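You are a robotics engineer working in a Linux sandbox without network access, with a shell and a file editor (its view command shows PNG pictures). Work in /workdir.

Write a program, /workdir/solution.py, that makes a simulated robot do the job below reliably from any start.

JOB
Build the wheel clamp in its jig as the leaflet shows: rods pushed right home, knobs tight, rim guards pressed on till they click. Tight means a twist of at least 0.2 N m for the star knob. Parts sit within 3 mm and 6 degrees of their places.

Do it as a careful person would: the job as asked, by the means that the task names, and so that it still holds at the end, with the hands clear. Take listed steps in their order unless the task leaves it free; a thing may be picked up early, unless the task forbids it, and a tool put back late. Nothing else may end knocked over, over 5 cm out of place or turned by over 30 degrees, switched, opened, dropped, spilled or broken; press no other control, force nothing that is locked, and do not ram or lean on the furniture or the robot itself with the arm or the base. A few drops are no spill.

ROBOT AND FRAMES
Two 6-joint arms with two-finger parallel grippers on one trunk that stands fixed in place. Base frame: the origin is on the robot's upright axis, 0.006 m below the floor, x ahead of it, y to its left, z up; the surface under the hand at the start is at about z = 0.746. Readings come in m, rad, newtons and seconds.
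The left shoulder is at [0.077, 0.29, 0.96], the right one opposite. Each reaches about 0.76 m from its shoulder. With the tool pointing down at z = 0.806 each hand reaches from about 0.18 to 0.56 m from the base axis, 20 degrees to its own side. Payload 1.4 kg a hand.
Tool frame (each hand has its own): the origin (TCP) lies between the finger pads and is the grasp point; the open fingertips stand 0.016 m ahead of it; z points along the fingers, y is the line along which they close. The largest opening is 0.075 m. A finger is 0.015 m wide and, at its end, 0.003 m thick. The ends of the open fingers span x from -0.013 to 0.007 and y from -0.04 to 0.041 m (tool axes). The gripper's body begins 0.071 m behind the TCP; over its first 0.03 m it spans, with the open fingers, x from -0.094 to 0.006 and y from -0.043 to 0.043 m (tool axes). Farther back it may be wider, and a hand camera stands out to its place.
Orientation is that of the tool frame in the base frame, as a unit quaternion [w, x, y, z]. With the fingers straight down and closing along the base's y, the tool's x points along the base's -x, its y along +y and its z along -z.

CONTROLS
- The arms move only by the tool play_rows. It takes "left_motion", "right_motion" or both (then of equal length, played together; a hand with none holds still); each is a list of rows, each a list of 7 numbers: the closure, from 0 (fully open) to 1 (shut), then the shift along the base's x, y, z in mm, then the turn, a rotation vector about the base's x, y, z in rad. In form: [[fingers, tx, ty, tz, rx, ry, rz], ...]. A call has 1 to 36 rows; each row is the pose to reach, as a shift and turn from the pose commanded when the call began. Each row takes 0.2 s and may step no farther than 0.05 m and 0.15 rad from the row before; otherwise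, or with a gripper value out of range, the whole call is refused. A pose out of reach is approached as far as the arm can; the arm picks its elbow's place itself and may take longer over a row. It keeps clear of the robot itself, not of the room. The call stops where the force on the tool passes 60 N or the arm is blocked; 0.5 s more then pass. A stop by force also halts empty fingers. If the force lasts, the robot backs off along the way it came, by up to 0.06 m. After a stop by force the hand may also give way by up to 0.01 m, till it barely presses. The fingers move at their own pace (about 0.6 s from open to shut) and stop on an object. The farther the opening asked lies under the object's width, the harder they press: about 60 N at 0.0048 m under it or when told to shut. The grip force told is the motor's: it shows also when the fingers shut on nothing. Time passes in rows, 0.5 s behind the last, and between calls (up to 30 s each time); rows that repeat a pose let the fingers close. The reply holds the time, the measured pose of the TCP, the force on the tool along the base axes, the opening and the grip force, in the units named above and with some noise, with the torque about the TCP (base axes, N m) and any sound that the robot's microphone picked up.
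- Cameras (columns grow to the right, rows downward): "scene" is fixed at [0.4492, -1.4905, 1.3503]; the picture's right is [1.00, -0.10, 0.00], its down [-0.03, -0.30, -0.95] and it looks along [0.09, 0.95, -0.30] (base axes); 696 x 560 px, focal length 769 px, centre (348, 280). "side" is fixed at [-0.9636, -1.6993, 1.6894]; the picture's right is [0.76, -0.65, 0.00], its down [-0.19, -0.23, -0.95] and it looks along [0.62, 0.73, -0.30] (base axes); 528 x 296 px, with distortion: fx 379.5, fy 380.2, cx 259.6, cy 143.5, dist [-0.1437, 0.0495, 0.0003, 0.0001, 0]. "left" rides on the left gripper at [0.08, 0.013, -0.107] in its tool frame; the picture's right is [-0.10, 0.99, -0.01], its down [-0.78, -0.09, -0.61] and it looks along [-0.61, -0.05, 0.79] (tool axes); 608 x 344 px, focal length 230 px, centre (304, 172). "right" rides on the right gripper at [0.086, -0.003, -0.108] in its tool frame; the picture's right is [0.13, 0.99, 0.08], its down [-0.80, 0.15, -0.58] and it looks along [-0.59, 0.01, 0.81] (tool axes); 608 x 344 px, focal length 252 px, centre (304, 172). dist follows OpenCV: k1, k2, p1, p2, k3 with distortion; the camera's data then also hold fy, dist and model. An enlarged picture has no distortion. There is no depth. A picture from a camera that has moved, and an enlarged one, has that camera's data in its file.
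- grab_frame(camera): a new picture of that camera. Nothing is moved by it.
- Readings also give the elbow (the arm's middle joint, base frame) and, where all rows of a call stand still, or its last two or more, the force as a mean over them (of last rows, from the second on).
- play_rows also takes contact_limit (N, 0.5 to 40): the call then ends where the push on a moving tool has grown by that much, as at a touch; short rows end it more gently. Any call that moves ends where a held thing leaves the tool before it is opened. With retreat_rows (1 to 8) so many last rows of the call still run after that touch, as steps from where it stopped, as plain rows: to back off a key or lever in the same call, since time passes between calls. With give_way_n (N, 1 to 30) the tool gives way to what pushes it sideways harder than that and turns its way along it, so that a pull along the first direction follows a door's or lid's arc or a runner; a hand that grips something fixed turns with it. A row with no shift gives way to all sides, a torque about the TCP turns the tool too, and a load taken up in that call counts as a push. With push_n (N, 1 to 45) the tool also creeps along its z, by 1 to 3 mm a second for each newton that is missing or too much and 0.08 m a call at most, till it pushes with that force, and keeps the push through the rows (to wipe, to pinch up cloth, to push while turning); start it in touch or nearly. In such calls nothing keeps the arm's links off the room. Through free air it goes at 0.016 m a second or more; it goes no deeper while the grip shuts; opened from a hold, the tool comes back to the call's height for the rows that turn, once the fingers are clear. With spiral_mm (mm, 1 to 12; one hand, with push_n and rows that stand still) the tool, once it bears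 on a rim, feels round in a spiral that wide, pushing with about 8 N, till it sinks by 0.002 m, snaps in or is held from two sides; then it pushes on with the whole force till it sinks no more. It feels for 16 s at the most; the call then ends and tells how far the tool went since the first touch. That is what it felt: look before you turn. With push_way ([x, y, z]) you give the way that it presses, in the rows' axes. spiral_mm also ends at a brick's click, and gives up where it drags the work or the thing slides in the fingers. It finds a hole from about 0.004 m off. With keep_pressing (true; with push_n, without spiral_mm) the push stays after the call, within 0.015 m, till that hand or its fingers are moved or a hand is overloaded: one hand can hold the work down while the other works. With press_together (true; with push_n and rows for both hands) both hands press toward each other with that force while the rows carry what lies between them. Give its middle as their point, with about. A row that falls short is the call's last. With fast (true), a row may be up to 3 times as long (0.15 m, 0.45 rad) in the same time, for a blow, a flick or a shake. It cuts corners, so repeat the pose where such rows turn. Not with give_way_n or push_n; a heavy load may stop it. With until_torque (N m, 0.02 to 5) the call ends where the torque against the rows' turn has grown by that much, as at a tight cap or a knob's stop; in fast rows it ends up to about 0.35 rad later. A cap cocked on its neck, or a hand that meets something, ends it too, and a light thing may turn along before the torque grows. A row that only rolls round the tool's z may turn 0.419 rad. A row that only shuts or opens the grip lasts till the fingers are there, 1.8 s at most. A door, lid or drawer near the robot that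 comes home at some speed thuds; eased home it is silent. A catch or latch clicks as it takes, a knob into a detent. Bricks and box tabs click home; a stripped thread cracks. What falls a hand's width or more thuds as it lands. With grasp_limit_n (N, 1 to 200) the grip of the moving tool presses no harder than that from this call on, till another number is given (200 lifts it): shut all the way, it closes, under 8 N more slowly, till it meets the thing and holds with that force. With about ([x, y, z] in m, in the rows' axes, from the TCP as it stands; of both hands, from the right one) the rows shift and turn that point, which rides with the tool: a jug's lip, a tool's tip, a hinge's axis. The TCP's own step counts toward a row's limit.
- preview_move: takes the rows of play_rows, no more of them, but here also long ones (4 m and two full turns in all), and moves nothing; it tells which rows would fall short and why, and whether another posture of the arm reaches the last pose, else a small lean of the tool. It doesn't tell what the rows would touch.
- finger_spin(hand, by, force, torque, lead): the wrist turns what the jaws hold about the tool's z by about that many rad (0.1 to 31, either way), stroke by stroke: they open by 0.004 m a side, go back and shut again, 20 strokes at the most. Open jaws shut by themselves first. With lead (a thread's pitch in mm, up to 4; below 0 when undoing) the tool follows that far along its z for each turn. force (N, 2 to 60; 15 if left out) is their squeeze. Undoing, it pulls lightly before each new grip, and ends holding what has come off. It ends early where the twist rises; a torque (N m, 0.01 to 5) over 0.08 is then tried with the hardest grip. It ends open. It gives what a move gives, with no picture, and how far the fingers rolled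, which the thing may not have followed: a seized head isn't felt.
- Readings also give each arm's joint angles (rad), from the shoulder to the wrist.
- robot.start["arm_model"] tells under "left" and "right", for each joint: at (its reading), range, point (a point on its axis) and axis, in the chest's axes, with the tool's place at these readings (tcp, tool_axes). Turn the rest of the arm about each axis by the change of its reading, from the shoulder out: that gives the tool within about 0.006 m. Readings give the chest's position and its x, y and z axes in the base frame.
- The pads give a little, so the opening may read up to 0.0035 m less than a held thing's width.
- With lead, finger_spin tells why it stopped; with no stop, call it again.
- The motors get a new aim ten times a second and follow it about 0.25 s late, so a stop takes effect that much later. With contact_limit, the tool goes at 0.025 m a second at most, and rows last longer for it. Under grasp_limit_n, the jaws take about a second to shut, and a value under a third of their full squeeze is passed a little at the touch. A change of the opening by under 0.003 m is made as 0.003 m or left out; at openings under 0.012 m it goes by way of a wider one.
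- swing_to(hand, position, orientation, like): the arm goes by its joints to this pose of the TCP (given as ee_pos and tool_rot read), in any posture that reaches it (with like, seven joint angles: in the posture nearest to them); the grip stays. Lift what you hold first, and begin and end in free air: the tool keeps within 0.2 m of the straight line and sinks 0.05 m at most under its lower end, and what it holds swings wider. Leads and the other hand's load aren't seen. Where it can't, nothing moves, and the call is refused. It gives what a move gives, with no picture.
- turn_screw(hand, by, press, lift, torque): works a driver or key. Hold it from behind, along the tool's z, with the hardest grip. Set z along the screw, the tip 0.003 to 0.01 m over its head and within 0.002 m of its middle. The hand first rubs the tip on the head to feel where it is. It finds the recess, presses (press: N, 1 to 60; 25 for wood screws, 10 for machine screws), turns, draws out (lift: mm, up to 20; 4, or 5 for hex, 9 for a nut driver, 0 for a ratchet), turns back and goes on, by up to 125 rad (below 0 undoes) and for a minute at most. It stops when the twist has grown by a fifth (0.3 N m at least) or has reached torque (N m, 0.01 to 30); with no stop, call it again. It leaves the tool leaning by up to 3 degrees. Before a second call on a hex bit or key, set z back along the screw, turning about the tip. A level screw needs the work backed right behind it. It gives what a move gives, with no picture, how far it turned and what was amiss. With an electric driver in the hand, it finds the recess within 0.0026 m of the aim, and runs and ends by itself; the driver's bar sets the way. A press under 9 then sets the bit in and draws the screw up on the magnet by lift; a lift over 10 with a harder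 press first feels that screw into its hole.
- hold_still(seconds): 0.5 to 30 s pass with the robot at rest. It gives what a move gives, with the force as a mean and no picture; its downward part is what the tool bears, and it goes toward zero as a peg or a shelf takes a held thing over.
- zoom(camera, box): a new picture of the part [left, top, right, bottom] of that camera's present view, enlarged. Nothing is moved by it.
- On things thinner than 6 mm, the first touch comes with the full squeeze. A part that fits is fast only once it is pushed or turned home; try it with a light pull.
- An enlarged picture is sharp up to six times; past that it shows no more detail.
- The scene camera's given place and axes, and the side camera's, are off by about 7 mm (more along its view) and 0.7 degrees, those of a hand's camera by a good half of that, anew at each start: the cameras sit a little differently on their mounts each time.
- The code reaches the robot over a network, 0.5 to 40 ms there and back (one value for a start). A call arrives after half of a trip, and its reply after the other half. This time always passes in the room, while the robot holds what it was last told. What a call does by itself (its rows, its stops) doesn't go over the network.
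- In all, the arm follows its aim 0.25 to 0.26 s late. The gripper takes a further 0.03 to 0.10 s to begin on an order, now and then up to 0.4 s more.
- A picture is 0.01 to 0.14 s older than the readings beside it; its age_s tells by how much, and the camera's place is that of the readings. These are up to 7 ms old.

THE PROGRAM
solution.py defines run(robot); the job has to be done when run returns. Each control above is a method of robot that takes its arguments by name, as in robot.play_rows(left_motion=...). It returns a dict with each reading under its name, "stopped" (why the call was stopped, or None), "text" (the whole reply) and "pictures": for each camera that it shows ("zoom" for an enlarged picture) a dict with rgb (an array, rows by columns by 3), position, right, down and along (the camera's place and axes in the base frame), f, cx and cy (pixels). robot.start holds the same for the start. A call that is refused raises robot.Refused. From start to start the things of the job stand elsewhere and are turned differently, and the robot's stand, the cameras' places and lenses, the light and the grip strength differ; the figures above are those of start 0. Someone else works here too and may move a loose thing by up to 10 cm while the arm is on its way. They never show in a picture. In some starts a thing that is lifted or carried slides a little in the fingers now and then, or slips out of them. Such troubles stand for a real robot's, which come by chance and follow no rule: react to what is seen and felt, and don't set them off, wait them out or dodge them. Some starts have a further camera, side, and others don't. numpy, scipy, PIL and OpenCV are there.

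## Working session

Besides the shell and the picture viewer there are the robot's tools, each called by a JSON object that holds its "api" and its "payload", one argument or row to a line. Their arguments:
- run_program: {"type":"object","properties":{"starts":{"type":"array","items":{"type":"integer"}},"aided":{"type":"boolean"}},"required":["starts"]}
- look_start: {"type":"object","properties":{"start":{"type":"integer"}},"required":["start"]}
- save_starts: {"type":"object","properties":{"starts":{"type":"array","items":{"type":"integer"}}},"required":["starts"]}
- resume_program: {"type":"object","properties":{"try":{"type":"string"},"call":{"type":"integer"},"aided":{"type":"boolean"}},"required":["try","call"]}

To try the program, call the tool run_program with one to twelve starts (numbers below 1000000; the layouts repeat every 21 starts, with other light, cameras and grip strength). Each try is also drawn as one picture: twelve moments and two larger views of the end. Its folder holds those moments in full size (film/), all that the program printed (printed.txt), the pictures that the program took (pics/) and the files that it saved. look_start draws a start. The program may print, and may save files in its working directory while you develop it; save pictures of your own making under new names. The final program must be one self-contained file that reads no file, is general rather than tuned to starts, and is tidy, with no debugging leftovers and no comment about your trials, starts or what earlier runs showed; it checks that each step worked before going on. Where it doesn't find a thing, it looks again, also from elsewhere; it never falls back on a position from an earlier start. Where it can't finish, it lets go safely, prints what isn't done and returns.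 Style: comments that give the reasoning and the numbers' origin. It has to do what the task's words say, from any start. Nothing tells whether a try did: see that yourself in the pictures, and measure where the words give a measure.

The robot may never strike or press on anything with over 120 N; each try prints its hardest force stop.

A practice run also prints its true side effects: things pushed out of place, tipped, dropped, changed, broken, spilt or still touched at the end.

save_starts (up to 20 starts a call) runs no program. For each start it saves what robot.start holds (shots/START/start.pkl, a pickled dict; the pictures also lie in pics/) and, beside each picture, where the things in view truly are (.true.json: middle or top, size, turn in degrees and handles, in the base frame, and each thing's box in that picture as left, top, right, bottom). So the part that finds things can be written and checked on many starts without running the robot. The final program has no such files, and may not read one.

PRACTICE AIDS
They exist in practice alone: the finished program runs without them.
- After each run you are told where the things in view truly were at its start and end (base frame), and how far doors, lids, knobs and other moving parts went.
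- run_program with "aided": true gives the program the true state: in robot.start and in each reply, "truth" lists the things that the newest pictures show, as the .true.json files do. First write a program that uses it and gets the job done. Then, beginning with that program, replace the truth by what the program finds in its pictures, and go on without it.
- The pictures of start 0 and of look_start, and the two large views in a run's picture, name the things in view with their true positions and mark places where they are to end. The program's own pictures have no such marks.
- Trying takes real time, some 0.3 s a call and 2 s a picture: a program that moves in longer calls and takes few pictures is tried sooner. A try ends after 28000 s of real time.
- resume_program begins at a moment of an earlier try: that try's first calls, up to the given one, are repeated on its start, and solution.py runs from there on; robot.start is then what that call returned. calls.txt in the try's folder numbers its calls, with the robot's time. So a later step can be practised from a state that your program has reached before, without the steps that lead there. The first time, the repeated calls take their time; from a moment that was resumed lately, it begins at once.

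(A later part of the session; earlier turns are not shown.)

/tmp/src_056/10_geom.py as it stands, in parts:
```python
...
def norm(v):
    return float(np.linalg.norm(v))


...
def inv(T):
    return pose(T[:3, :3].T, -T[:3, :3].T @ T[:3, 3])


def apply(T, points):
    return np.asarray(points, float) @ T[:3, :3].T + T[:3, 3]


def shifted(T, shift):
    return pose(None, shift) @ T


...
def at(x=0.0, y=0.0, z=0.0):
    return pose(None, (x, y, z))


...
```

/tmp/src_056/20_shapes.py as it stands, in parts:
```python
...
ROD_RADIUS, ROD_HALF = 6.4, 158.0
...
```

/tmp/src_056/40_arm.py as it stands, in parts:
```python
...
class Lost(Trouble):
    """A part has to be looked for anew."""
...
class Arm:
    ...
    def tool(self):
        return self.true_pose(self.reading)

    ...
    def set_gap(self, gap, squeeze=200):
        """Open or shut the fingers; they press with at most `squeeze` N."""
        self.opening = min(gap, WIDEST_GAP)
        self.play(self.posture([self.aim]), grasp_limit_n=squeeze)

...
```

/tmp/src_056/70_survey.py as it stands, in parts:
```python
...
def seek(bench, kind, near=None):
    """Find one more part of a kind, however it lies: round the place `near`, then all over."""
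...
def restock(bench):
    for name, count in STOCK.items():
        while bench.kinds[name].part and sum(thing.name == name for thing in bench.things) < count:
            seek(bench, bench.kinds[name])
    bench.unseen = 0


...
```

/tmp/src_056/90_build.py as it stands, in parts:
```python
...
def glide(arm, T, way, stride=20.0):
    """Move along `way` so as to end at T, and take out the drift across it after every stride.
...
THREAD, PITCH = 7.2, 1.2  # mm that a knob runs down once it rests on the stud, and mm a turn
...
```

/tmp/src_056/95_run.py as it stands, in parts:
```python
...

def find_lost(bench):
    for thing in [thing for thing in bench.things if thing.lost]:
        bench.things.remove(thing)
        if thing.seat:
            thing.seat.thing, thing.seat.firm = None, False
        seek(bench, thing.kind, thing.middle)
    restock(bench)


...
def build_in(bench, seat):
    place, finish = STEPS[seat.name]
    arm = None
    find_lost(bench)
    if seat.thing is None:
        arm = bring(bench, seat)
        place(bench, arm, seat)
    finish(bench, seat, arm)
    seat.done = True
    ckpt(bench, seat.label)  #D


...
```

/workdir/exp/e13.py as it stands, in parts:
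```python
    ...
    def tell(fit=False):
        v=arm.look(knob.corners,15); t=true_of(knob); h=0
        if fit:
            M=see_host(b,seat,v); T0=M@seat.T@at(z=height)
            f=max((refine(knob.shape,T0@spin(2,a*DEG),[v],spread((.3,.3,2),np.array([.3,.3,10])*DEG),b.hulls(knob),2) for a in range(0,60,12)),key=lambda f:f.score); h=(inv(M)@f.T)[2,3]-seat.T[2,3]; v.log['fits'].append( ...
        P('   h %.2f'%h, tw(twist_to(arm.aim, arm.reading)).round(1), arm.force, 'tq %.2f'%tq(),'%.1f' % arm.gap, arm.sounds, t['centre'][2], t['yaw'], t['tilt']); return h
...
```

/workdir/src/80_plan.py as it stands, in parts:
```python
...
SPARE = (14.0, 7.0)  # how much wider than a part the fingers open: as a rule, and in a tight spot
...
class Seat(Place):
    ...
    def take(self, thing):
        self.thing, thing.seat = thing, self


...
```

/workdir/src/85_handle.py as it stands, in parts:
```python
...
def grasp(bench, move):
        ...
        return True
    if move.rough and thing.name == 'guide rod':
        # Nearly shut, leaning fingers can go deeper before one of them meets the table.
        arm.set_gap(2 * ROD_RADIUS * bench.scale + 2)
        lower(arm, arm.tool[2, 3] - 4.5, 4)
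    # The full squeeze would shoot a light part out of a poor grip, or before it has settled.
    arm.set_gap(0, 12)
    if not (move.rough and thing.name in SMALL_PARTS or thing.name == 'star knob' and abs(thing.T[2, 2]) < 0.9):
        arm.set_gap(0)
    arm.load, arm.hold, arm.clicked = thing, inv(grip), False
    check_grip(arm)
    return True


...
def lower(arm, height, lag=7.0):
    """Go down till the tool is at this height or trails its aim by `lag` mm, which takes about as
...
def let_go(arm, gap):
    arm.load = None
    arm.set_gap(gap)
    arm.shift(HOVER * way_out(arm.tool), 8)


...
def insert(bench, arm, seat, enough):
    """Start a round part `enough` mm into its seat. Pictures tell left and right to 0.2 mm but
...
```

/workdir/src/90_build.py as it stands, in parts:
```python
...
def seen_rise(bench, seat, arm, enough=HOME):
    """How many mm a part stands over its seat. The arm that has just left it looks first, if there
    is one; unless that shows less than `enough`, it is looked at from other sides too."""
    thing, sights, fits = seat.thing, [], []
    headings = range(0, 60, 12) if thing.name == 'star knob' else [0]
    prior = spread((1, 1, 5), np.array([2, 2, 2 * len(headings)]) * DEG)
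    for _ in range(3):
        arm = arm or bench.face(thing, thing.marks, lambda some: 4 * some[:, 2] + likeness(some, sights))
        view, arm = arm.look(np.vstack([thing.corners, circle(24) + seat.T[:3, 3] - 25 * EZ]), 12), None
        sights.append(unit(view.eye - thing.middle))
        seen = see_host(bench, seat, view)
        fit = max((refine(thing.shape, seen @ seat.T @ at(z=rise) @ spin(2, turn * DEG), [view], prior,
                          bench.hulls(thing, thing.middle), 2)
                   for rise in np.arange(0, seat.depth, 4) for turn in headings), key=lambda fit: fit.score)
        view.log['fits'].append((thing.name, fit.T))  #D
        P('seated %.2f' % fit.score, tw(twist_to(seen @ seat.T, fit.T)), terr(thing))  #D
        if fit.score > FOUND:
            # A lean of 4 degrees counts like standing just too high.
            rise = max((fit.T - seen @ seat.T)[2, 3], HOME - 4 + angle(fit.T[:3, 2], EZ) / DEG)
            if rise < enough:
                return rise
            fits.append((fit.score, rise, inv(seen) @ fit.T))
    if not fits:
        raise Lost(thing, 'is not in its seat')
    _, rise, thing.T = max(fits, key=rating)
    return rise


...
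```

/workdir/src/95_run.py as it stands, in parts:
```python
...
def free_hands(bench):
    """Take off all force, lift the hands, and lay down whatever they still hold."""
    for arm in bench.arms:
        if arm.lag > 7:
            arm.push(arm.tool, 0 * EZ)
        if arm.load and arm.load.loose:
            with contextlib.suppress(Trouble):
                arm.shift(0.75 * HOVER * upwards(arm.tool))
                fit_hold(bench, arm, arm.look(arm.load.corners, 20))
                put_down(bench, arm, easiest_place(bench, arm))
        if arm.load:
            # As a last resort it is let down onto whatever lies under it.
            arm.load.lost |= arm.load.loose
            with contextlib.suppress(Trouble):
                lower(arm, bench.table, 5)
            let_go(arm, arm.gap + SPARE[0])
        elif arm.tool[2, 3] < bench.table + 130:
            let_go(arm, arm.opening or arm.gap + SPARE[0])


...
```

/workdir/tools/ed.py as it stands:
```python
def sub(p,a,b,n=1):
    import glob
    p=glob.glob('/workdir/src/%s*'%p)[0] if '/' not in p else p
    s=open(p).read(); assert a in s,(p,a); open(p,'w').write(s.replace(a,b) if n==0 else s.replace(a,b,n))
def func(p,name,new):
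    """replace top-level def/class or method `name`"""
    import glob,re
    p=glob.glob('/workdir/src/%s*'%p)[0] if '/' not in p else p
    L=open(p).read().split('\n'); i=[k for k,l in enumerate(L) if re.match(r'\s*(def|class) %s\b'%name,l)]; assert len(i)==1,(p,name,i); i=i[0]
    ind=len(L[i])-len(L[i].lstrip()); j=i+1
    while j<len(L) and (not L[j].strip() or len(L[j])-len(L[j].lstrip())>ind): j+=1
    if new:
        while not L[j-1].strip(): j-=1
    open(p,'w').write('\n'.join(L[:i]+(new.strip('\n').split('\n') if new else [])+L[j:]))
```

```bash
cd /workdir && cat src/70_*.py && grep -n "class Seat" -A48 src/80_*.py && grep -n "def loose" -B2 -A6 src/*.py && grep -n "^SPARE\|^HOVER" src/*.py
```

```text
# Survey postures: distance of the tool from the arm's base, its lean, and the arm's turns
# outwards (degrees). Together they show each spot within reach in two pictures or more.
SURVEY = ((200, -8, (35, 0, -35)), (300, -5, (-55, -20, 15, 50)), (420, 5, (28, 3, -22, -47)),
          (490, 12, (-25, 10)))
# What is on the bench. Large things come first, so that bits of them are not taken for small ones.
STOCK = {'leaflet': 1, 'holder': 1, 'sliding bracket': 1, 'head carriage': 1, 'rack': 1,
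         'guide rod': 2, 'end bracket': 1, 'rim guard': 4, 'clamp claw': 4, 'star knob': 2}


def survey(bench, offset=0):
    views = []
    for arm in bench.arms:
        bench.park(bench.other(arm))
        for reach, lean, headings in SURVEY:
            for turn in np.sign(arm.base[1, 3]) * np.add(headings, offset) * DEG:
                tools = np.array([arm.base @ spin(2, turn) @ at(r) @ facing(0, (lean + more) * DEG)
                                  for r in range(reach, reach - 200, -25) for more in (0, 8)])
                tools[:, 2, 3] = bench.table + 170
                good = (arm.joints(tools)[1] > 0.05) & (bench.leeway(arm, tools) > 20)
                if good.any():
                    bench.travel(arm, tools[good][0])
                    views.append(arm.look())
    return views


def likeness(sights, used):
    """A cost for lines of sight that are within 40 degrees of those used before."""
    return sum(6 * np.maximum(0.7 - np.linalg.norm(sights - sight, axis=1), 0) for sight in used)


def look_round(bench, points, count):
    """Pictures of a patch of the bench, from sides as unlike as can be."""
    views, middle = [], points.mean(0)
    for _ in range(count):
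        used = [unit(view.eye - middle) for view in views]
        arm = bench.face(None, middle[None] + 40 * EZ, lambda sights: likeness(sights, used) - 2 * sights[:, 2])
        views.append(arm.look(points, 30))
    return views


def side_view(bench, rod, arms, ends, used):
    """A picture of one half of a rod, from the side: it is too long to be seen well all at once."""
    def dislike(sights):
        return 4 * np.abs(sights @ rod.T[:3, 2]) + 6 * np.abs(sights[:, 2] - 0.65) + 2 * likeness(sights, used)

    halves = {end: apply(rod.T, np.linspace(0, end * (rod.shape.bounds[1, 2] + 25), 12)[:, None] * EZ) for end in ends}
    end = min(ends, key=lambda end: min(bench.vantage(arm, rod, halves[end][5:], dislike)[0] for arm in arms or bench.arms))
    view = bench.face(rod, halves[end][5:], dislike, arms).look(halves[end], 35)
    view.end = end
    return view


def inspect_rod(bench, rod, arms=None, views=()):
    """Measure a rod's pose from two sides, till two sightings of its ends agree, or one agrees
    with what was believed. False if it is not there."""
    views, ends = list(views), (-1, 1)
    for _ in range(4):
        views.append(side_view(bench, rod, arms, ends, [-view.T[:3, 2] for view in views]))
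        ends = [-views[-1].end]
        if len(views) > 1:
            fit = max((best_fit(bench, rod, [view, views[-1]], 16, fresh=True) for view in views[:-1]),
                      key=lambda fit: (fit.score > FOUND, fit.count, fit.score))
            if fit.score > FOUND:
                slid = abs((fit.T - rod.T)[:3, 3] @ rod.T[:3, 2])
                rod.T = grounded(bench, rod.kind, fit.T, views[0].eye)
                if fit.count > (slid > 12):
                    return True
    return False


def inspect(bench, thing):
    """Look at a supposed part from one side after another, till a picture bears out the pose
    that those before it gave. False if it is not there."""
    def dislike(sights):
        # The end bracket's way round shows on its long sides, and a knob's head must not hide its hub.
        liked = 4 * thing.T[:3, 1] if thing.name == 'end bracket' else EZ
        covered = (thing.name == 'star knob') * np.maximum(sights @ thing.T[:3, 2] - 0.6, 0)
        return likeness(sights, used) - np.abs(sights @ liked) + 12 * covered

    if thing.name == 'guide rod':
        return inspect_rod(bench, thing)
    used = []
    for _ in range(3):
        arm = bench.face(thing, thing.marks, dislike)
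        view = arm.look(thing.corners, 18)
        used.append(unit(view.eye - thing.middle))
        fit = best_fit(bench, thing, [view], 18, fresh=True)
        if fit.score < FOUND / 2:
            break
        change = apply(fit.T, thing.kind.middle) - thing.middle
        thing.T = grounded(bench, thing.kind, fit.T, view.eye)
        if fit.score > FOUND and norm(change[:2]) < 12 and abs(change[2]) < 6:
            if thing.name == 'end bracket' and not right_way_round(bench, thing.T, view):
                thing.T = thing.T @ spin(2, math.pi)
            return True
    return False


def register(bench, candidates, tries):
    """Add the first of some candidates to the bench that proves to be there."""
    for thing in itertools.islice(candidates, tries):
        if thing.name in SHELVES:
            thing.T = at(*thing.T[:2, 3], bench.table) @ spin(2, heading(thing.T[:3, 0]))
        with contextlib.suppress(Trouble):
            if not thing.loose or inspect(bench, thing) and not any(clash(thing, other) for other in bench.things):
                bench.things.append(thing)
                return True
    return False


def seek(bench, kind, near=None):
    """Find one more part of a kind, however it lies: round the place `near`, then all over."""
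    bench.unseen = UNSEEN
    for attempt in range(near is None, 3):
        if attempt == 0:
            views = look_round(bench, circle(150) + [*near[:2], bench.table], 3)
        else:
            # A black part on a black plate shows only in enlarged pictures.
            views, near = survey(bench, 8 * (-1) ** attempt), None
            for plate in bench.things:
                if plate.name in ('jig', 'holder', 'rack'):
                    views += look_round(bench, plate.corners, 2)
        if register(bench, Search(bench, views).find(kind, kind.rests, near), 4):
            bench.unseen = 0
            return
    raise Trouble(f'a {kind.name} was not found')


def restock(bench):
    for name, count in STOCK.items():
        while bench.kinds[name].part and sum(thing.name == name for thing in bench.things) < count:
            seek(bench, bench.kinds[name])
    bench.unseen = 0


def take_stock(bench):
    search = Search(bench, survey(bench))
    bench.border = search.mat_border()
    bench.things = [thing for thing in bench.things if thing.name not in STOCK]
    for name, count in STOCK.items():
        # Claws and knobs are laid out upright as a rule; fallen ones are sought if some are missing.
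        kind = bench.kinds[name]
        candidates = search.find(kind, kind.rests if name == 'rim guard' else kind.rests[:1])
        for _ in range(count):
            register(bench, candidates, 2)
    restock(bench)
40:class Seat(Place):
41-    """A part's place in the clamp. It goes `depth` mm into or onto the part in the seat `host`."""
42-    fussy = 3
43-
44-    def __init__(self, label, name, T, host, depth, way=None):
45-        super().__init__(T, way or ((depth + 15) * EZ, 0 * EZ))
46-        self.label, self.name, self.host, self.depth = label, name, host, depth
47-        self.thing, self.firm, self.done = None, False, False  # firm: pushed or turned to its stop
48-
49-    def take(self, thing):
50-        self.thing, thing.seat = thing, self
51-
52-
53-def make_seats(bench):
54-    """The leaflet's steps, in its order. Far holes come first: the hand leans over the near ones."""
55-    def on(host, x=0.0, y=0.0, z=0.0):
56-        return (host.T if host else bench.jig.T) @ at(*np.array([x, y, z]) * bench.scale)
57-
58-    scale, along = bench.scale, bench.jig.T[:3, 1]
59-    end, carriage, slider = seats = [
60-        Seat(name, name, on(None, y=y, z=POCKET_FLOOR), None, (POCKET_TOP - POCKET_FLOOR) * scale)
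61-        for name, y in POCKET_Y.items()]
62-    sides = (('far', 1), ('near', -1))
63-    depth = (POCKET_Y[end.name] - POCKET_Y[slider.name] + 2 * HALF_WIDTH[end.name]) * scale
64-    for word, side in sides:
65-        T = on(end, side * BORE_X, HALF_WIDTH[end.name] - ROD_HALF, BORE_Z) @ spin(0, 90 * DEG)
66-        seats.append(Seat(f'{word} guide rod', 'guide rod', T, slider, depth,
67-                          (-(depth + 15) * along, (ROD_HELD - depth) * along)))
68-        # The arm at the jig's closed end would lie across the other hand's sight of the rod.
69-        seats[-1].awkward_arm = max(bench.arms, key=lambda arm: arm.base[:3, 3] @ along)
70-    for host in (carriage, slider):
71-        seats.append(Seat(f'star knob of the {host.name}', 'star knob', on(host, z=BRACKET_TOP), host,
72-                          (STUD_TOP - BRACKET_TOP) * scale))
73-        seats[-1].twins = turns(36)
74-    claws = [Seat(f'{word} claw of the {host.name}', 'clamp claw',
75-                  on(host, x=side * EAR_HOLE_X, z=BRACKET_TOP - CLAW_PIN), host, CLAW_PIN * scale)
76-             for word, side in sides for host in (end, slider)]
77-    return seats + claws + [Seat(f'rim guard on the {claw.label}', 'rim guard', on(claw, z=CLAW_SHOULDER),
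78-                                 claw, (CLAW_LENGTH - CLAW_SHOULDER) * scale) for claw in claws]
79-
80-
81-def short_of(values, wanted, least):
82-    """A cost that rises from 0 at `wanted` to 1 at `least`. A little below that will do for a
83-    part that is in the hand already, but not for a plan."""
84-    share = np.maximum((wanted - values) / (wanted - least), 0)
85-    return share * np.select([share > 1.3, share > 1], [np.inf, TOO_TIGHT], 1)
86-
87-
88-def reach_costs(arm, tools, place):
src/25_kinds.py-178-
src/25_kinds.py-179-    @property
src/25_kinds.py:180:    def loose(self):
src/25_kinds.py-181-        return self.kind.part and self.seat is None
src/25_kinds.py-182-
src/25_kinds.py-183-    @property
src/25_kinds.py-184-    def movable(self):
src/25_kinds.py-185-        return self.loose and not self.waiting
src/25_kinds.py-186-
src/80_plan.py:8:HOVER = 40.0  # mm over a grip, from where the hand goes straight down
src/80_plan.py:9:SPARE = (14.0, 7.0)  # how much wider than a part the fingers open: as a rule, and in a tight spot
```

```bash
cd /workdir && cat src/68_*.py && grep -n "def make_seats" -A45 src/*.py | cut -d- -f3- | head -70
```

```text
def levelled(kind, T):
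    """A fitted pose, set flat on a face if it is within 5 degrees of that."""
    up = min(kind.rests[:, 2, :3], key=lambda up: abs(up[2] - T[2, 2]) - 0.01 * up @ T[2, :3])
    if abs(up[2]) < 0.9:
        twins = spin(2, [heading(T[2]) - heading(up)]) if kind.round else kind.twins
        T = max(T @ twins, key=lambda twin: twin[2, :3] @ up)
    return turned(T, arc(T[:3, :3] @ up, EZ), apply(T, kind.middle)) if angle(T[2, :3], up) < 5 * DEG else T


def shelves_under(bench, points, within):
    """For each point, the height of the table or of a shelf that is `within` mm of being under it."""
    heights = np.full(len(points), bench.table)
    for other in bench.things:
        if other.name in SHELVES:
            top = bench.table + SHELVES[other.name] * bench.scale
            heights[other.distance(points * [1, 1, 0] + (top - 2) * EZ, 10) < within] = top
    return heights


def grounded(bench, kind, T, eye):
    """A fitted pose, moved along the line of sight onto what the thing lies on. Far from the jig,
    where the arms were measured, a camera's height is off by up to 4 mm."""
    middle = apply(T, kind.middle)
    if kind.name == 'guide rod':
        # Pictures give its height only to some 8 mm, but it lies as low as its supports allow.
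        level, along = unit(T[:3, 2] * [1, 1, 0]), np.linspace(*kind.shape.bounds[:, 2], 61)
        slopes = np.linspace(-0.1, 0.1, 101)
        lows = (shelves_under(bench, middle + along[:, None] * level, -1) - slopes[:, None] * along).max(1)
        rises, most = lows.min(keepdims=True) + kind.shape.bounds[1, 0] - middle[2], 11
        resting = turned(T, arc(T[:3, 2], unit(level + slopes[lows.argmin()] * EZ)), middle)
    else:
        levels = np.r_[bench.table, shelves_under(bench, kind.balls(T)[:, :3], 1)]
        rises, most, resting = levels - apply(T, kind.shape.corners)[:, 2].min(), 6, T
    rise, sight = rises[np.abs(rises).argmin()], unit(eye - middle)
    if abs(rise) > most and rises[0] < 0:
        return T
    return shifted(resting, rise * (sight / sight[2] if sight[2] > 0.6 else EZ))


def right_way_round(bench, T, view):
    """The end bracket's outline is the same both ways round. On one long side it has steel caps,
    which are far brighter than the black face, and on the other bores, which are darker."""
    def brightness(points):
        points = [(side * x, face * HALF_WIDTH['end bracket'], BORE_Z + z) for x, z, _ in points for side in (-1, 1)]
        pixels = view.project(apply(T, np.array(points) * bench.scale))
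        x, y = np.clip(np.round(pixels), 0, view.size - 1).astype(int).T
        return view.rgb[y, x].mean() + 8

    face = np.sign((view.eye - T[:3, 3]) @ T[:3, 1])
    return (brightness(circle(3) + BORE_X * EX) > 1.25 * brightness(circle(3) + 12 * EX)) == (face > 0)


def best_fit(bench, thing, views, reach, fresh=False):
    """The best fit of a thing within `reach` mm of where it is believed to be. With `fresh`, its
    height is not known well, and a small one may also lie on another face."""
    kind, middle, view = thing.kind, thing.middle, views[0]
    others = bench.hulls(thing, middle)
    prior = spread((0.6 * reach, 0.6 * reach, 6 if fresh else 2.5), np.array([1.5, 1.5, 15]) * DEG)
    if kind.name == 'guide rod':
        fits = [fit_rod(kind.shape, thing.T, views, prior, reach, others)]
    else:
        sight = unit(middle - view.eye)
        poses = [shifted(turned(thing.T, turn * reach * DEG * EZ, middle), depth * reach * sight)
                 for depth in (-0.8, -0.4, 0, 0.4, 0.8) for turn in (-0.4, 0, 0.4)]
        for rest in kind.rests if fresh and kind.name not in POCKET_Y else ():
            rest = at(*-apply(rest, kind.middle)[:2]) @ rest
            headings = spin(2, np.arange(0, kind.period(rest), 12 * DEG))
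            poses += list(at(*middle[:2], thing.corners[:, 2].min()) @ headings @ rest)
        starts = sorted((found for T in poses for found in slide(kind.shape, T, view, reach, 2, others, 2)), key=rating)
        fits = [refine(kind.shape, refine(kind.shape, T, views, prior, others, 2).T, views, prior, others, 2, T)
                for T in [thing.T] + [T for _, T in starts[-9:]]]
        # The coarse stage can mistake one ring of a round part for the next, so one fit skips it.
        fits.append(refine(kind.shape, thing.T, views, prior, others))
    if kind.name == 'star knob':
        for fit in fits:
            fit.score -= off_colour(view, kind.shape, fit.T, others)
    fit = max(fits, key=lambda fit: fit.score)
    fit.T = levelled(kind, fit.T)
    if kind.round:
        fit.T[:3, :3] = rot(arc(thing.T[:3, 2], fit.T[:3, 2])) @ thing.T[:3, :3]
    for view in views: view.log['fits'].append((thing.name, fit.T))  #D
    P('  locate', thing.name, '%.2f' % fit.score, fit.count, tw(twist_to(thing.T, fit.T)), 'dz %.1f' % (fit.T - grounded(bench, kind, fit.T, view.eye))[2, 3], terr(Thing(kind, fit.T)))  #D
    return fit


def locate(bench, thing, views, reach, fresh=False):
    """Measure the pose of a thing; False if it is not there. Steel that mirrors the mat has faint
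    edges, so less proof is asked of a claw that is right where it was."""
    fit = best_fit(bench, thing, views, reach, fresh)
    unmoved = thing.name == 'clamp claw' and norm((apply(fit.T, thing.kind.middle) - thing.middle)[:2]) < 5
    if fit.score < FOUND * (0.65 if unmoved else 1):
        return False
    thing.T = grounded(bench, thing.kind, fit.T, views[0].eye) if fresh else fit.T
    return True
src/80_plan.py:53:def make_seats(bench):
    """The leaflet's steps, in its order. Far holes come first: the hand leans over the near ones."""
    def on(host, x=0.0, y=0.0, z=0.0):
        return (host.T if host else bench.jig.T) @ at(*np.array([x, y, z]) * bench.scale)

    scale, along = bench.scale, bench.jig.T[:3, 1]
    end, carriage, slider = seats = [
        Seat(name, name, on(None, y=y, z=POCKET_FLOOR), None, (POCKET_TOP - POCKET_FLOOR) * scale)
        for name, y in POCKET_Y.items()]
    sides = (('far', 1), ('near', -1))
    depth = (POCKET_Y[end.name] - POCKET_Y[slider.name] + 2 * HALF_WIDTH[end.name]) * scale
    for word, side in sides:
        T = on(end, side * BORE_X, HALF_WIDTH[end.name] - ROD_HALF, BORE_Z) @ spin(0, 90 * DEG)
        seats.append(Seat(f'{word} guide rod', 'guide rod', T, slider, depth,
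                          (-(depth + 15) * along, (ROD_HELD - depth) * along)))
        # The arm at the jig's closed end would lie across the other hand's sight of the rod.
        seats[-1].awkward_arm = max(bench.arms, key=lambda arm: arm.base[:3, 3] @ along)
    for host in (carriage, slider):
        seats.append(Seat(f'star knob of the {host.name}', 'star knob', on(host, z=BRACKET_TOP), host,
                          (STUD_TOP - BRACKET_TOP) * scale))
        seats[-1].twins = turns(36)
    claws = [Seat(f'{word} claw of the {host.name}', 'clamp claw',
                  on(host, x=side * EAR_HOLE_X, z=BRACKET_TOP - CLAW_PIN), host, CLAW_PIN * scale)
             for word, side in sides for host in (end, slider)]
    return seats + claws + [Seat(f'rim guard on the {claw.label}', 'rim guard', on(claw, z=CLAW_SHOULDER),
                                 claw, (CLAW_LENGTH - CLAW_SHOULDER) * scale) for claw in claws]


def short_of(values, wanted, least):
    """A cost that rises from 0 at `wanted` to 1 at `least`. A little below that will do for a
    part that is in the hand already, but not for a plan."""
    share = np.maximum((wanted - values) / (wanted - least), 0)
    return share * np.select([share > 1.3, share > 1], [np.inf, TOO_TIGHT], 1)


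def reach_costs(arm, tools, place):
    """How awkward these tool poses are for an arm, all along its way to a place."""
    tilt = np.arccos(np.clip(-tools[..., 2, 2], -1, 1))
    costs = np.where(tilt < 72 * DEG, 0, np.inf)
    for shift in place.way:
        k = costs < np.inf
        costs[k] = np.maximum(costs[k], short_of(arm.joints(shifted(tools[k], shift), 1)[1], 0.3, 0.04))
    leaning = (tilt / (50 * DEG)) ** 2 + (tilt / (56 * DEG)) ** 6
    return (2 + place.fussy) * costs + place.fussy * leaning + 40 * (arm is place.awkward_arm)
```

```bash
cd /workdir && cat > /tmp/e.py <<'EOF'
import sys; sys.path.insert(0,'tools')
from ed import *
sub('90_', """    thing, sights, fits = seat.thing, [], []
""", """    thing, sights, fits = seat.thing, [], []
    thing.T = seat.T
""")
sub('90_', """    arm.set_gap(0)
    short = glide(arm, move.put, way)
""", """    arm.set_gap(0)
    if arm.gap < ROD_RADIUS:
        raise Lost(rod, 'is not in its bores')
    short = glide(arm, move.put, way)
""")
sub('95_', """        if arm.load:
            # As a last resort it is let down onto whatever lies under it.
            arm.load.lost |= arm.load.loose
            with contextlib.suppress(Trouble):
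                lower(arm, bench.table, 5)
            let_go(arm, arm.gap + SPARE[0])
        elif arm.tool[2, 3] < bench.table + 130:
""", """        if arm.load and arm.load.loose:
            # As a last resort it is let down onto whatever lies under it.
            arm.load.lost = True
            with contextlib.suppress(Trouble):
                lower(arm, bench.table, 5)
        if arm.load or arm.tool[2, 3] < bench.table + 130:
""")
EOF
python3 /tmp/e.py; cat exp/res.py; sed -n 1,200p exp/hook.py | head -90; ls -d runs/05[0-9]_* | tr '\n' ' '; ls runs/055_*/ | head -40
```

```text
@dev_run
def run(robot):
    b=restore(robot); b.unseen=0
    try: free_hands(b)
    except Trouble as e: P('TROUBLE',e)
    if EARLY and not b.seats[0].done: return persist(10,fetch_early,b,[])
    for seat in [s for s in b.seats if not s.done][:COUNT]: persist(3,build_in,b,seat)
COUNT=1; EARLY=False
# ---- dev hooks ----
import pickle, time, traceback, base64, zlib
np.set_printoptions(suppress=True,precision=2,linewidth=200)
LOG=[]; PLAY=[]; CKPT={}
class Rec:
    def __init__(s,robot): s.r=robot; s.start=robot.start; s.Refused=robot.Refused; s.n=0; s.clock=0; s.last=robot.start; s.truth=robot.start.get('truth')
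    def __getattr__(s,k):
        def f(**kw):
            r=getattr(s.r,k)(**kw); s.n+=1; s.clock=r.get('clock',s.clock); s.last=r
            if r.get('truth') and r.get('pictures'): s.truth=r['truth']
            extra=[l for l in r['text'].split('\n') if l and not l.startswith(('left_','right_','left joints','right joints','clock','chest','stops so far','head pan'))]
            if extra and not r.get('pictures'): print('   #%d'%s.n,k,extra)
            return r
        return f
def P(*a): print('[%d %.0fs]'%(ROBOT.n,ROBOT.clock),*a)
def tw(t): return np.r_[t[:3],t[3:]/DEG]
_look=Arm.look
def look(self,*a,**k):
    v=_look(self,*a,**k); v.n=ROBOT.n
    LOG.append(dict(n=v.n,side=self.side,f=v.f,c=v.centre+.5,T=v.T,reading=v.reading,gap=self.gap,mount=self.mount,truth=ROBOT.last.get('truth'),fits=[])); v.log=LOG[-1]
    return v
Arm.look=look
def dev_run(body):
    def run(robot):
        global ROBOT
        ROBOT=Rec(robot); t=time.process_time()
        try: body(ROBOT)
        except Exception: print(traceback.format_exc())
        P('end; cpu %.0f'%(time.process_time()-t))
        pickle.dump(LOG,open('log.pkl','wb')); pickle.dump(PLAY,open('play.pkl','wb')); pickle.dump(CKPT,open('ckpt.pkl','wb')); print('\n'*3000)
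    return run
_play=Arm.play
def play(self,aims,**k):
    try: _play(self,aims,**k)
    finally: PLAY.append(dict(n=ROBOT.n,side=self.side,aim=self.aim,reading=self.reading,force=self.force,torque=self.torque,gap=self.gap))
Arm.play=play
def state_of(b):
    return dict(firm=[s.firm for s in b.seats],lost=[t.lost for t in b.things],done=[k for k,s in enumerate(b.seats) if s.done],table=b.table,scale=b.scale,border=b.border,unseen=b.unseen,things=[(t.name,t.T,t.seat and b.seats.index(t.seat)) for t in b.things],
        arms=[dict(errors=a.errors,told_mount=a.told_mount,palette=a.palette,aim=a.aim,opening=a.opening,hold=a.hold,load=a.load and b.things.index(a.load)) for a in b.arms],
        wide=[dict(f=a.wide['f'],cx=a.wide['cx'],cy=a.wide['cy'],shape=np.shape(a.wide['rgb'])) for a in b.arms])
def ckpt(b,tag): CKPT[ROBOT.n]=pickle.loads(pickle.dumps(state_of(b))); P('CKPT',tag)
def restore(robot):
    states=pickle.loads(zlib.decompress(base64.b64decode(BLOB)))
    c=min(states,key=lambda c:norm(np.subtract(c.get('key',0),robot.start['left_ee_pos']+robot.start['right_ee_pos'])))
    robot.start['pictures']={s:dict(w,rgb=np.zeros(w['shape'],np.uint8),right=EX,down=EY,along=EZ,position=EX) for s,w in zip(('right','left'),c['wide'])}
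    b=Bench(robot); b.table,b.scale,b.border,b.unseen=c['table'],c['scale'],c['border'],c['unseen']; b.kinds=make_kinds(b.scale)
    b.things=[Thing(b.kinds[n],T) for n,T,_ in c['things']]; b.jig=b.things[0]; b.seats=make_seats(b)
    for t,(_,_,k) in zip(b.things,c['things']):
        if k is not None: t.seat=b.seats[k]; t.seat.thing=t; t.seat.done=k in c.get('done',[k])
    for s,f in zip(b.seats,c.get('firm',[])): s.firm=f
    for t,f in zip(b.things,c.get('lost',[])): t.lost=f
    for a,d in zip(b.arms,c['arms']):
        a.__dict__.update(d)
        if a.load is not None: a.load=b.things[a.load]
    return b
def true_of(th,truth=None):
    c=[t for t in truth or ROBOT.truth or [] if t['name']==th.name]
    return min(c,key=lambda t:norm(th.middle-1000*np.array(t['centre']))) if c else None
def terr(th):
    t=true_of(th); return (th.middle-1000*np.array(t['centre'])).round(1) if t else None
runs/050_start44 runs/051_start42 runs/051_start45 runs/051_start46 runs/051_start47 runs/051_start49 runs/051_start50 runs/051_start51 runs/051_start53 runs/052_start54 runs/052_start56 runs/052_start57 runs/052_start58 runs/052_start59 runs/052_start60 runs/052_start61 runs/052_start70 runs/053_start58 runs/054_start60 runs/055_start60 runs/056_start62 runs/056_start63 runs/056_start64 runs/056_start65 runs/056_start66 runs/056_start67 runs/057_start0 runs/057_start4 runs/057_start7 runs/058_start0 runs/058_start14 runs/058_start9 runs/059_start9 calls.txt
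ckpt.pkl
film
film.png
log.pkl
pics
play.pkl
printed.txt
solution.py
```

```bash
cd /workdir && cat > /tmp/e.py <<'EOF'
import sys; sys.path.insert(0,'tools')
from ed import *
func('95_','find_lost','''def find_lost(bench, seat=None):
    """Look for the lost parts anew. One that was lost right at this seat and is nowhere else may
    have dropped into it; that is left for the step's own checks to tell."""
    for thing in [thing for thing in bench.things if thing.lost]:
        bench.things.remove(thing)
        if thing.seat:
            thing.seat.thing, thing.seat.firm = None, False
        try:
            seek(bench, thing.kind, thing.middle)
        except Trouble:
            off = seat and apply(inv(seat.T), thing.T[:3, 3])
            if not seat or seat.name != thing.name or norm(off[:2]) > 15:
                raise
            thing.T, thing.lost = seat.T @ at(z=off[2] if seat.name == 'guide rod' else THREAD), False
            bench.things.append(thing)
            seat.take(thing)
    restock(bench)
''')
sub('95_', """    arm = None
    find_lost(bench)
""", """    arm = None
    find_lost(bench, seat)
""")
EOF
python3 /tmp/e.py; sed -n 1,75p src/95_run.py; grep -a CKPT runs/052_start56/printed.txt; cat tools/build.py; cat tools/lg
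```

```text
# ---------------------------------------------------------------------------------------------
# The job as a whole, and getting back on track after a slip or a part that someone has moved.
# ---------------------------------------------------------------------------------------------

def free_hands(bench):
    """Take off all force, lift the hands, and lay down whatever they still hold."""
    for arm in bench.arms:
        if arm.lag > 7:
            arm.push(arm.tool, 0 * EZ)
        if arm.load and arm.load.loose:
            with contextlib.suppress(Trouble):
                arm.shift(0.75 * HOVER * upwards(arm.tool))
                fit_hold(bench, arm, arm.look(arm.load.corners, 20))
                put_down(bench, arm, easiest_place(bench, arm))
        if arm.load and arm.load.loose:
            # As a last resort it is let down onto whatever lies under it.
            arm.load.lost = True
            with contextlib.suppress(Trouble):
                lower(arm, bench.table, 5)
        if arm.load or arm.tool[2, 3] < bench.table + 130:
            let_go(arm, arm.opening or arm.gap + SPARE[0])


def find_lost(bench, seat=None):
    """Look for the lost parts anew. One that was lost right at this seat and is nowhere else may
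    have dropped into it; that is left for the step's own checks to tell."""
    for thing in [thing for thing in bench.things if thing.lost]:
        bench.things.remove(thing)
        if thing.seat:
            thing.seat.thing, thing.seat.firm = None, False
        try:
            seek(bench, thing.kind, thing.middle)
        except Trouble:
            off = seat and apply(inv(seat.T), thing.T[:3, 3])
            if not seat or seat.name != thing.name or norm(off[:2]) > 15:
                raise
            thing.T, thing.lost = seat.T @ at(z=off[2] if seat.name == 'guide rod' else THREAD), False
            bench.things.append(thing)
            seat.take(thing)
    restock(bench)


def fetch_early(bench, tried):
    """For far parts the hand has to come in low, which it can only do while the jig is empty."""
    find_lost(bench)
    for thing in [thing for thing in bench.things if thing.name in SMALL_PARTS] * 6:
        if sum(norm(thing.middle - spot) < 20 for spot in tried) < 6 and cost_when_due(bench, thing, thing.T) > 4:
            tried.append(thing.middle)
            move = plan(bench, [thing])
            if not make_room(bench, move):
                perform(bench, move)


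def build_in(bench, seat):
    place, finish = STEPS[seat.name]
    arm = None
    find_lost(bench, seat)
    if seat.thing is None:
        arm = bring(bench, seat)
        place(bench, arm, seat)
    finish(bench, seat, arm)
    seat.done = True
    ckpt(bench, seat.label)  #D


def review(bench):
    """Pressing on the guards can rock the clamp, so see that both its ends still sit in the jig."""
    for seat in bench.seats:
        if seat.name in ('end bracket', 'sliding bracket') and seen_rise(bench, seat, None) > HOME:
            seat.done = False
            raise Trouble('the clamp has come up out of its jig')


[136 258s] CKPT stock
[136 258s] CKPT early
[166 293s] CKPT end bracket
[197 326s] CKPT head carriage
[229 362s] CKPT sliding bracket
[316 509s] CKPT far guide rod
[348 564s] CKPT trouble
[438 710s] CKPT trouble
[535 874s] CKPT near guide rod
[749 1247s] CKPT star knob of the head carriage
[981 1620s] CKPT star knob of the sliding bracket
[1018 1666s] CKPT far claw of the end bracket
[1054 1718s] CKPT far claw of the sliding bracket
[1089 1757s] CKPT near claw of the end bracket
[1120 1800s] CKPT near claw of the sliding bracket
[1176 1893s] CKPT rim guard on the far claw of the end bracket
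[1212 1944s] CKPT rim guard on the far claw of the sliding bracket
[1249 1998s] CKPT rim guard on the near claw of the end bracket
[1324 2088s] CKPT rim guard on the near claw of the sliding bracket
#!/usr/bin/env python3
# build.py [dev file ...] [RUN:START:CALL ...]: concatenates src/*.py (+ dev hooks, + state blob) into solution.py
import sys,glob,pickle,zlib,base64
s=''.join(open(f).read() for f in sorted(glob.glob('/workdir/src/*.py'))); st=[]
if len(sys.argv)==1: s=''.join(l for l in s.splitlines(True) if not l.rstrip().endswith('#D'))
for f in sys.argv[1:]:
    if f.endswith('.py'): s+='\n\n'+open(f).read(); continue
    r,k,n=f.split(':'); c=pickle.load(open(glob.glob(f'/workdir/runs/*{r}_start{k}/ckpt.pkl')[0],'rb'))[int(n)]
    c['key']=[x/1000 for a in c['arms'][::-1] for x in a['aim'][:3,3]]; st.append(c)
if st: s+='\nBLOB=%r\n'%base64.b64encode(zlib.compress(pickle.dumps(st))).decode()
open('/workdir/solution.py','w').write(s); compile(s,'solution.py','exec'); print(s.count('\n'),'lines')
#!/bin/bash
# lg RUN START a b [grep] [width]
awk -v a=$3 -v b=$4 'match($0,/^\[[0-9]+/){n=substr($0,2,RLENGTH-1)+0} n>=a&&n<=b&&length($0)' /workdir/runs/$1_start$2/printed.txt | grep -v "^Trying\|CKPT trouble" | grep -E "${5:-.}" | sed -E 's/ [0-9]+s\]/]/; s/  +/ /g; s/\[ /[/g' | cut -c1-${6:-130}
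```

```bash
cd /workdir && cat > exp/dropin.py <<'EOF'
ONCE=[1]
def drop(arm):
    ONCE.clear(); th,arm.load=arm.load,None
    arm.set_gap(arm.gap+8); raise Lost(th,'was let go for a test')
_offer=offer
def offer(bench,arm,seat,home,short=0.0):
    r=_offer(bench,arm,seat,home,0.0 if ONCE else short)
    if ONCE: drop(arm)
    return r
_glide=glide
def glide(arm,T,way,stride=20.0):
    if ONCE:
        _glide(arm,shifted(T,-0.35*way),0.65*way,stride); drop(arm)
    return _glide(arm,T,way,stride)
EOF
python3 tools/build.py exp/hook.py exp/res.py exp/dropin.py 052:56:166 052:56:229 052:56:535 052:56:981 052:56:1120
```

```text
3208 lines
```

{"api": "resume_program", "payload": {
  "try": "052_start56",
  "call": 229
}}

```text
start 56: the program ran to its end; ended at 986 s after 388 calls; force stops 0; side effects: none; picture: runs/061_start56/film.png
truly, at the start (base frame, m): end bracket middle [0.527, 0.324, 0.751], turned -23.0 degrees; head carriage middle [0.314, 0.227, 0.758], turned -77.0 degrees; sliding bracket middle [0.412, 0.396, 0.758], turned 24.0 degrees; guide rod middle [0.238, 0.002, 0.743], turned 1.0 degrees; guide rod middle [0.352, -0.012, 0.743], turned 178.0 degrees; clamp claw middle [0.597, -0.341, 0.767], turned 52.0 degrees; clamp claw middle [0.637, -0.288, 0.767], turned 19.0 degrees; clamp claw middle [0.437, -0.212, 0.767], turned 59.0 degrees; clamp claw middle [0.517, -0.313, 0.767], turned -64.0 degrees; star knob middle [0.3, -0.438, 0.758], turned -140.0 degrees; star knob middle [0.448, -0.386, 0.751], turned 170.0 degrees; rim guard middle [0.284, -0.155, 0.745], turned -131.0 degrees; rim guard middle [0.245, -0.258, 0.745], turned 7.0 degrees; rim guard middle [0.367, -0.194, 0.745], turned -106.0 degrees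; rim guard middle [0.4, -0.555, 0.745], turned -117.0 degrees
truly, at the end (base frame, m): end bracket middle [0.457, 0.135, 0.783], turned -88.0 degrees; head carriage middle [0.462, 0.011, 0.79], turned -88.0 degrees; sliding bracket middle [0.467, -0.112, 0.792], turned 92.0 degrees; guide rod middle [0.238, 0.002, 0.743], turned 1.0 degrees; guide rod middle [0.507, -0.202, 0.769], turned 162.0 degrees; clamp claw middle [0.597, -0.341, 0.767], turned 52.0 degrees; clamp claw middle [0.637, -0.288, 0.767], turned 19.0 degrees; clamp claw middle [0.437, -0.212, 0.767], turned 59.0 degrees; clamp claw middle [0.312, -0.206, 0.767], turned -63.0 degrees; star knob middle [0.3, -0.438, 0.758], turned -140.0 degrees; star knob middle [0.343, 0.001, 0.751], turned -178.0 degrees; rim guard middle [0.284, -0.155, 0.745], turned -131.0 degrees; rim guard middle [0.245, -0.258, 0.745], turned 7.0 degrees; rim guard middle [0.367, -0.194, 0.745], turned -106.0 degrees; rim guard middle [0.4, -0.555, 0.745], turned -117.0 degrees; leaflet middle [0.704, -0.006, 0.869], turned -107.0 degrees
```

```bash
cd /workdir && tools/lg 061 56 0 999 | tail -60
```

```text
[49] host 0.62 243 [0.61 0.44 1.72 -0.04 -0.05 -0.07] slidi
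[51] host 0.55 320 [-1.07 1.38 1.7 -0.26 0.67 -0.02] slidi
[51] rod 0.84 2 [-0.42 -2.35 -1.92 0.39 0.02 -0.61] [array([0.01, 0.3 , 0.95]), array([-0.9 , 0.13, 0.41])]
[51] miss [-1.68 -0.06 -1.11 -4.34 -0.15 1.75] None
[54] host 0.55 336 [-0.54 1.28 1.72 -0.2 0.63 -0.01] slidi
[56] host 0.60 213 [2.03 2.1 1.34 0.12 -0.05 0.1 ] slidi
[56] rod 0.82 2 [0.37 -0.49 0.64 0.01 -0. -0. ] [array([-0.9 , 0.13, 0.41]), array([-0. , 0.3 , 0.96])]
[56] miss [0.13 0. -0.09 -2.12 -0.08 0.96] None
[58] glide [0.46 0.55 1.12 -0.4 -0.07 0.19] [1.1 0.5 -4.5]
[59] glide [-0.03 -0.45 -0.47 -0.48 0.05 -0.22] [0.6 -0.1 -4.3]
[60] glide [-0.72 1.35 -1.95 0.59 0.18 0.03] [1.5 -0.3 -3.5]
[61] glide [-0.11 1.25 -1.52 0.6 0.22 0.03] [1.2 -0.4 -2.8]
[62] glide [-0.31 1.95 -1.49 0.28 0.25 0.03] [-2.1 -1.2 -3.1]
[63] glide [-1.4 1.74 -0.56 -0.2 0.28 -0.21] [-2.4 0.3 -2.5]
[64] glide [-0.19 1.23 -0.53 -0.18 -0.33 0.02] [-5.6 -1.7 -3.2]
[65] glide [0.11 1.51 1.81 -0.26 0.11 0.19] [5.7 0. -2.5]
[66] glide [0.21 0.7 -0.35 0.15 -0.09 0.03] [-3.6 -1.1 -3.2]
[67] glide [-0.09 2.08 -0.4 0.24 -0.13 0.03] [-3.8 -0.4 -2.3]
[69] TROUBLE the guide rod was let go for a test
[209] shove right 2.3 [0.11 0.65 -0.75] [-0.14 0.76 0.63] <<run_path>.Thing object at 0x7f547389f330>
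[209] move star knob [446. -391. 749.] right 3.8 0 0 to [340. 0. 735.]
[211] locate star knob 0.65 300 [-1.62 0.76 2.04 0. 0. 0.02] dz 2.0 None
[214] locate star knob 0.59 299 [0.32 0.49 -0.16 -0. -0. -0.04] dz 1.9 None
[216] locate star knob 0.57 301 [0.11 0.71 -0.12 -0. 0. 0.12] dz 1.8 None
[220] hold 0.64 202 [0.58 0.03 0.63 0.14 -0.02 0.07] gap 29.8
[222] hold 0.59 203 [0.01 -0. -0.05 0. -0.06 -0.01] gap 29.8
[223] lower above 9.9 behind 0.9 [-1.9 -1.6 0.9] [-1. -0.07]
[224] lower above 5.5 behind 1.6 [-0.5 -0.6 1.7] [-0.5 0.23]
[225] lower above 3.9 behind 4.4 [-1.4 -2.6 8. ] [-1.1 -0.07]
[226] lower above 3.7 behind 5.8 [-1.2 -1.6 10.5] [-1.4 0.03]
[229] locate star knob 0.63 301 [0.42 0.67 2.81 0. 0. 0.13] dz 2.8 None
[229] shove right 2.3 [0.11 0.65 -0.75] [-0.14 0.76 0.63] None
[233] TROUBLE the guide rod is not in its bores
[312] locate guide rod 0.00 0 [0. 0. 0. 0. 0. 0.] dz 3.5 None
[314] locate guide rod 0.00 0 [0. 0. 0. 0. 0. 0.] dz 3.5 None
[314] locate guide rod 0.00 0 [0. 0. 0. 0. 0. 0.] dz 3.5 None
[317] locate guide rod 0.00 0 [0. 0. 0. 0. 0. 0.] dz 3.5 None
[317] locate guide rod 0.00 0 [0. 0. 0. 0. 0. 0.] dz 3.5 None
[317] locate guide rod 0.00 0 [0. 0. 0. 0. 0. 0.] dz 3.5 None
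[384] shove right 2.3 [0.11 0.65 -0.75] [-0.14 0.76 0.63] None
[388] TROUBLE the guide rod is not in its bores
Traceback (most recent call last):
 File "solution.py", line 3147, in run
 try: body(ROBOT)
 ~~~~^^^^^^^
 File "solution.py", line 3189, in run
 for seat in [s for s in b.seats if not s.done][:COUNT]: persist(3,build_in,b,seat)
 ~~~~~~~^^^^^^^^^^^^^^^^^^^
 File "solution.py", line 3088, in persist
 return step(bench, *arguments)
 File "solution.py", line 3069, in build_in
 finish(bench, seat, arm)
 ~~~~~~^^^^^^^^^^^^^^^^^^
 File "solution.py", line 2922, in finish_rod
 shove_rod(bench, seat)
 ~~~~~~~~~^^^^^^^^^^^^^
 File "solution.py", line 2881, in shove_rod
 raise Lost(rod, 'is not in its bores')
<run_path>.Lost: the guide rod is not in its bores
[388] end; cpu 40
```

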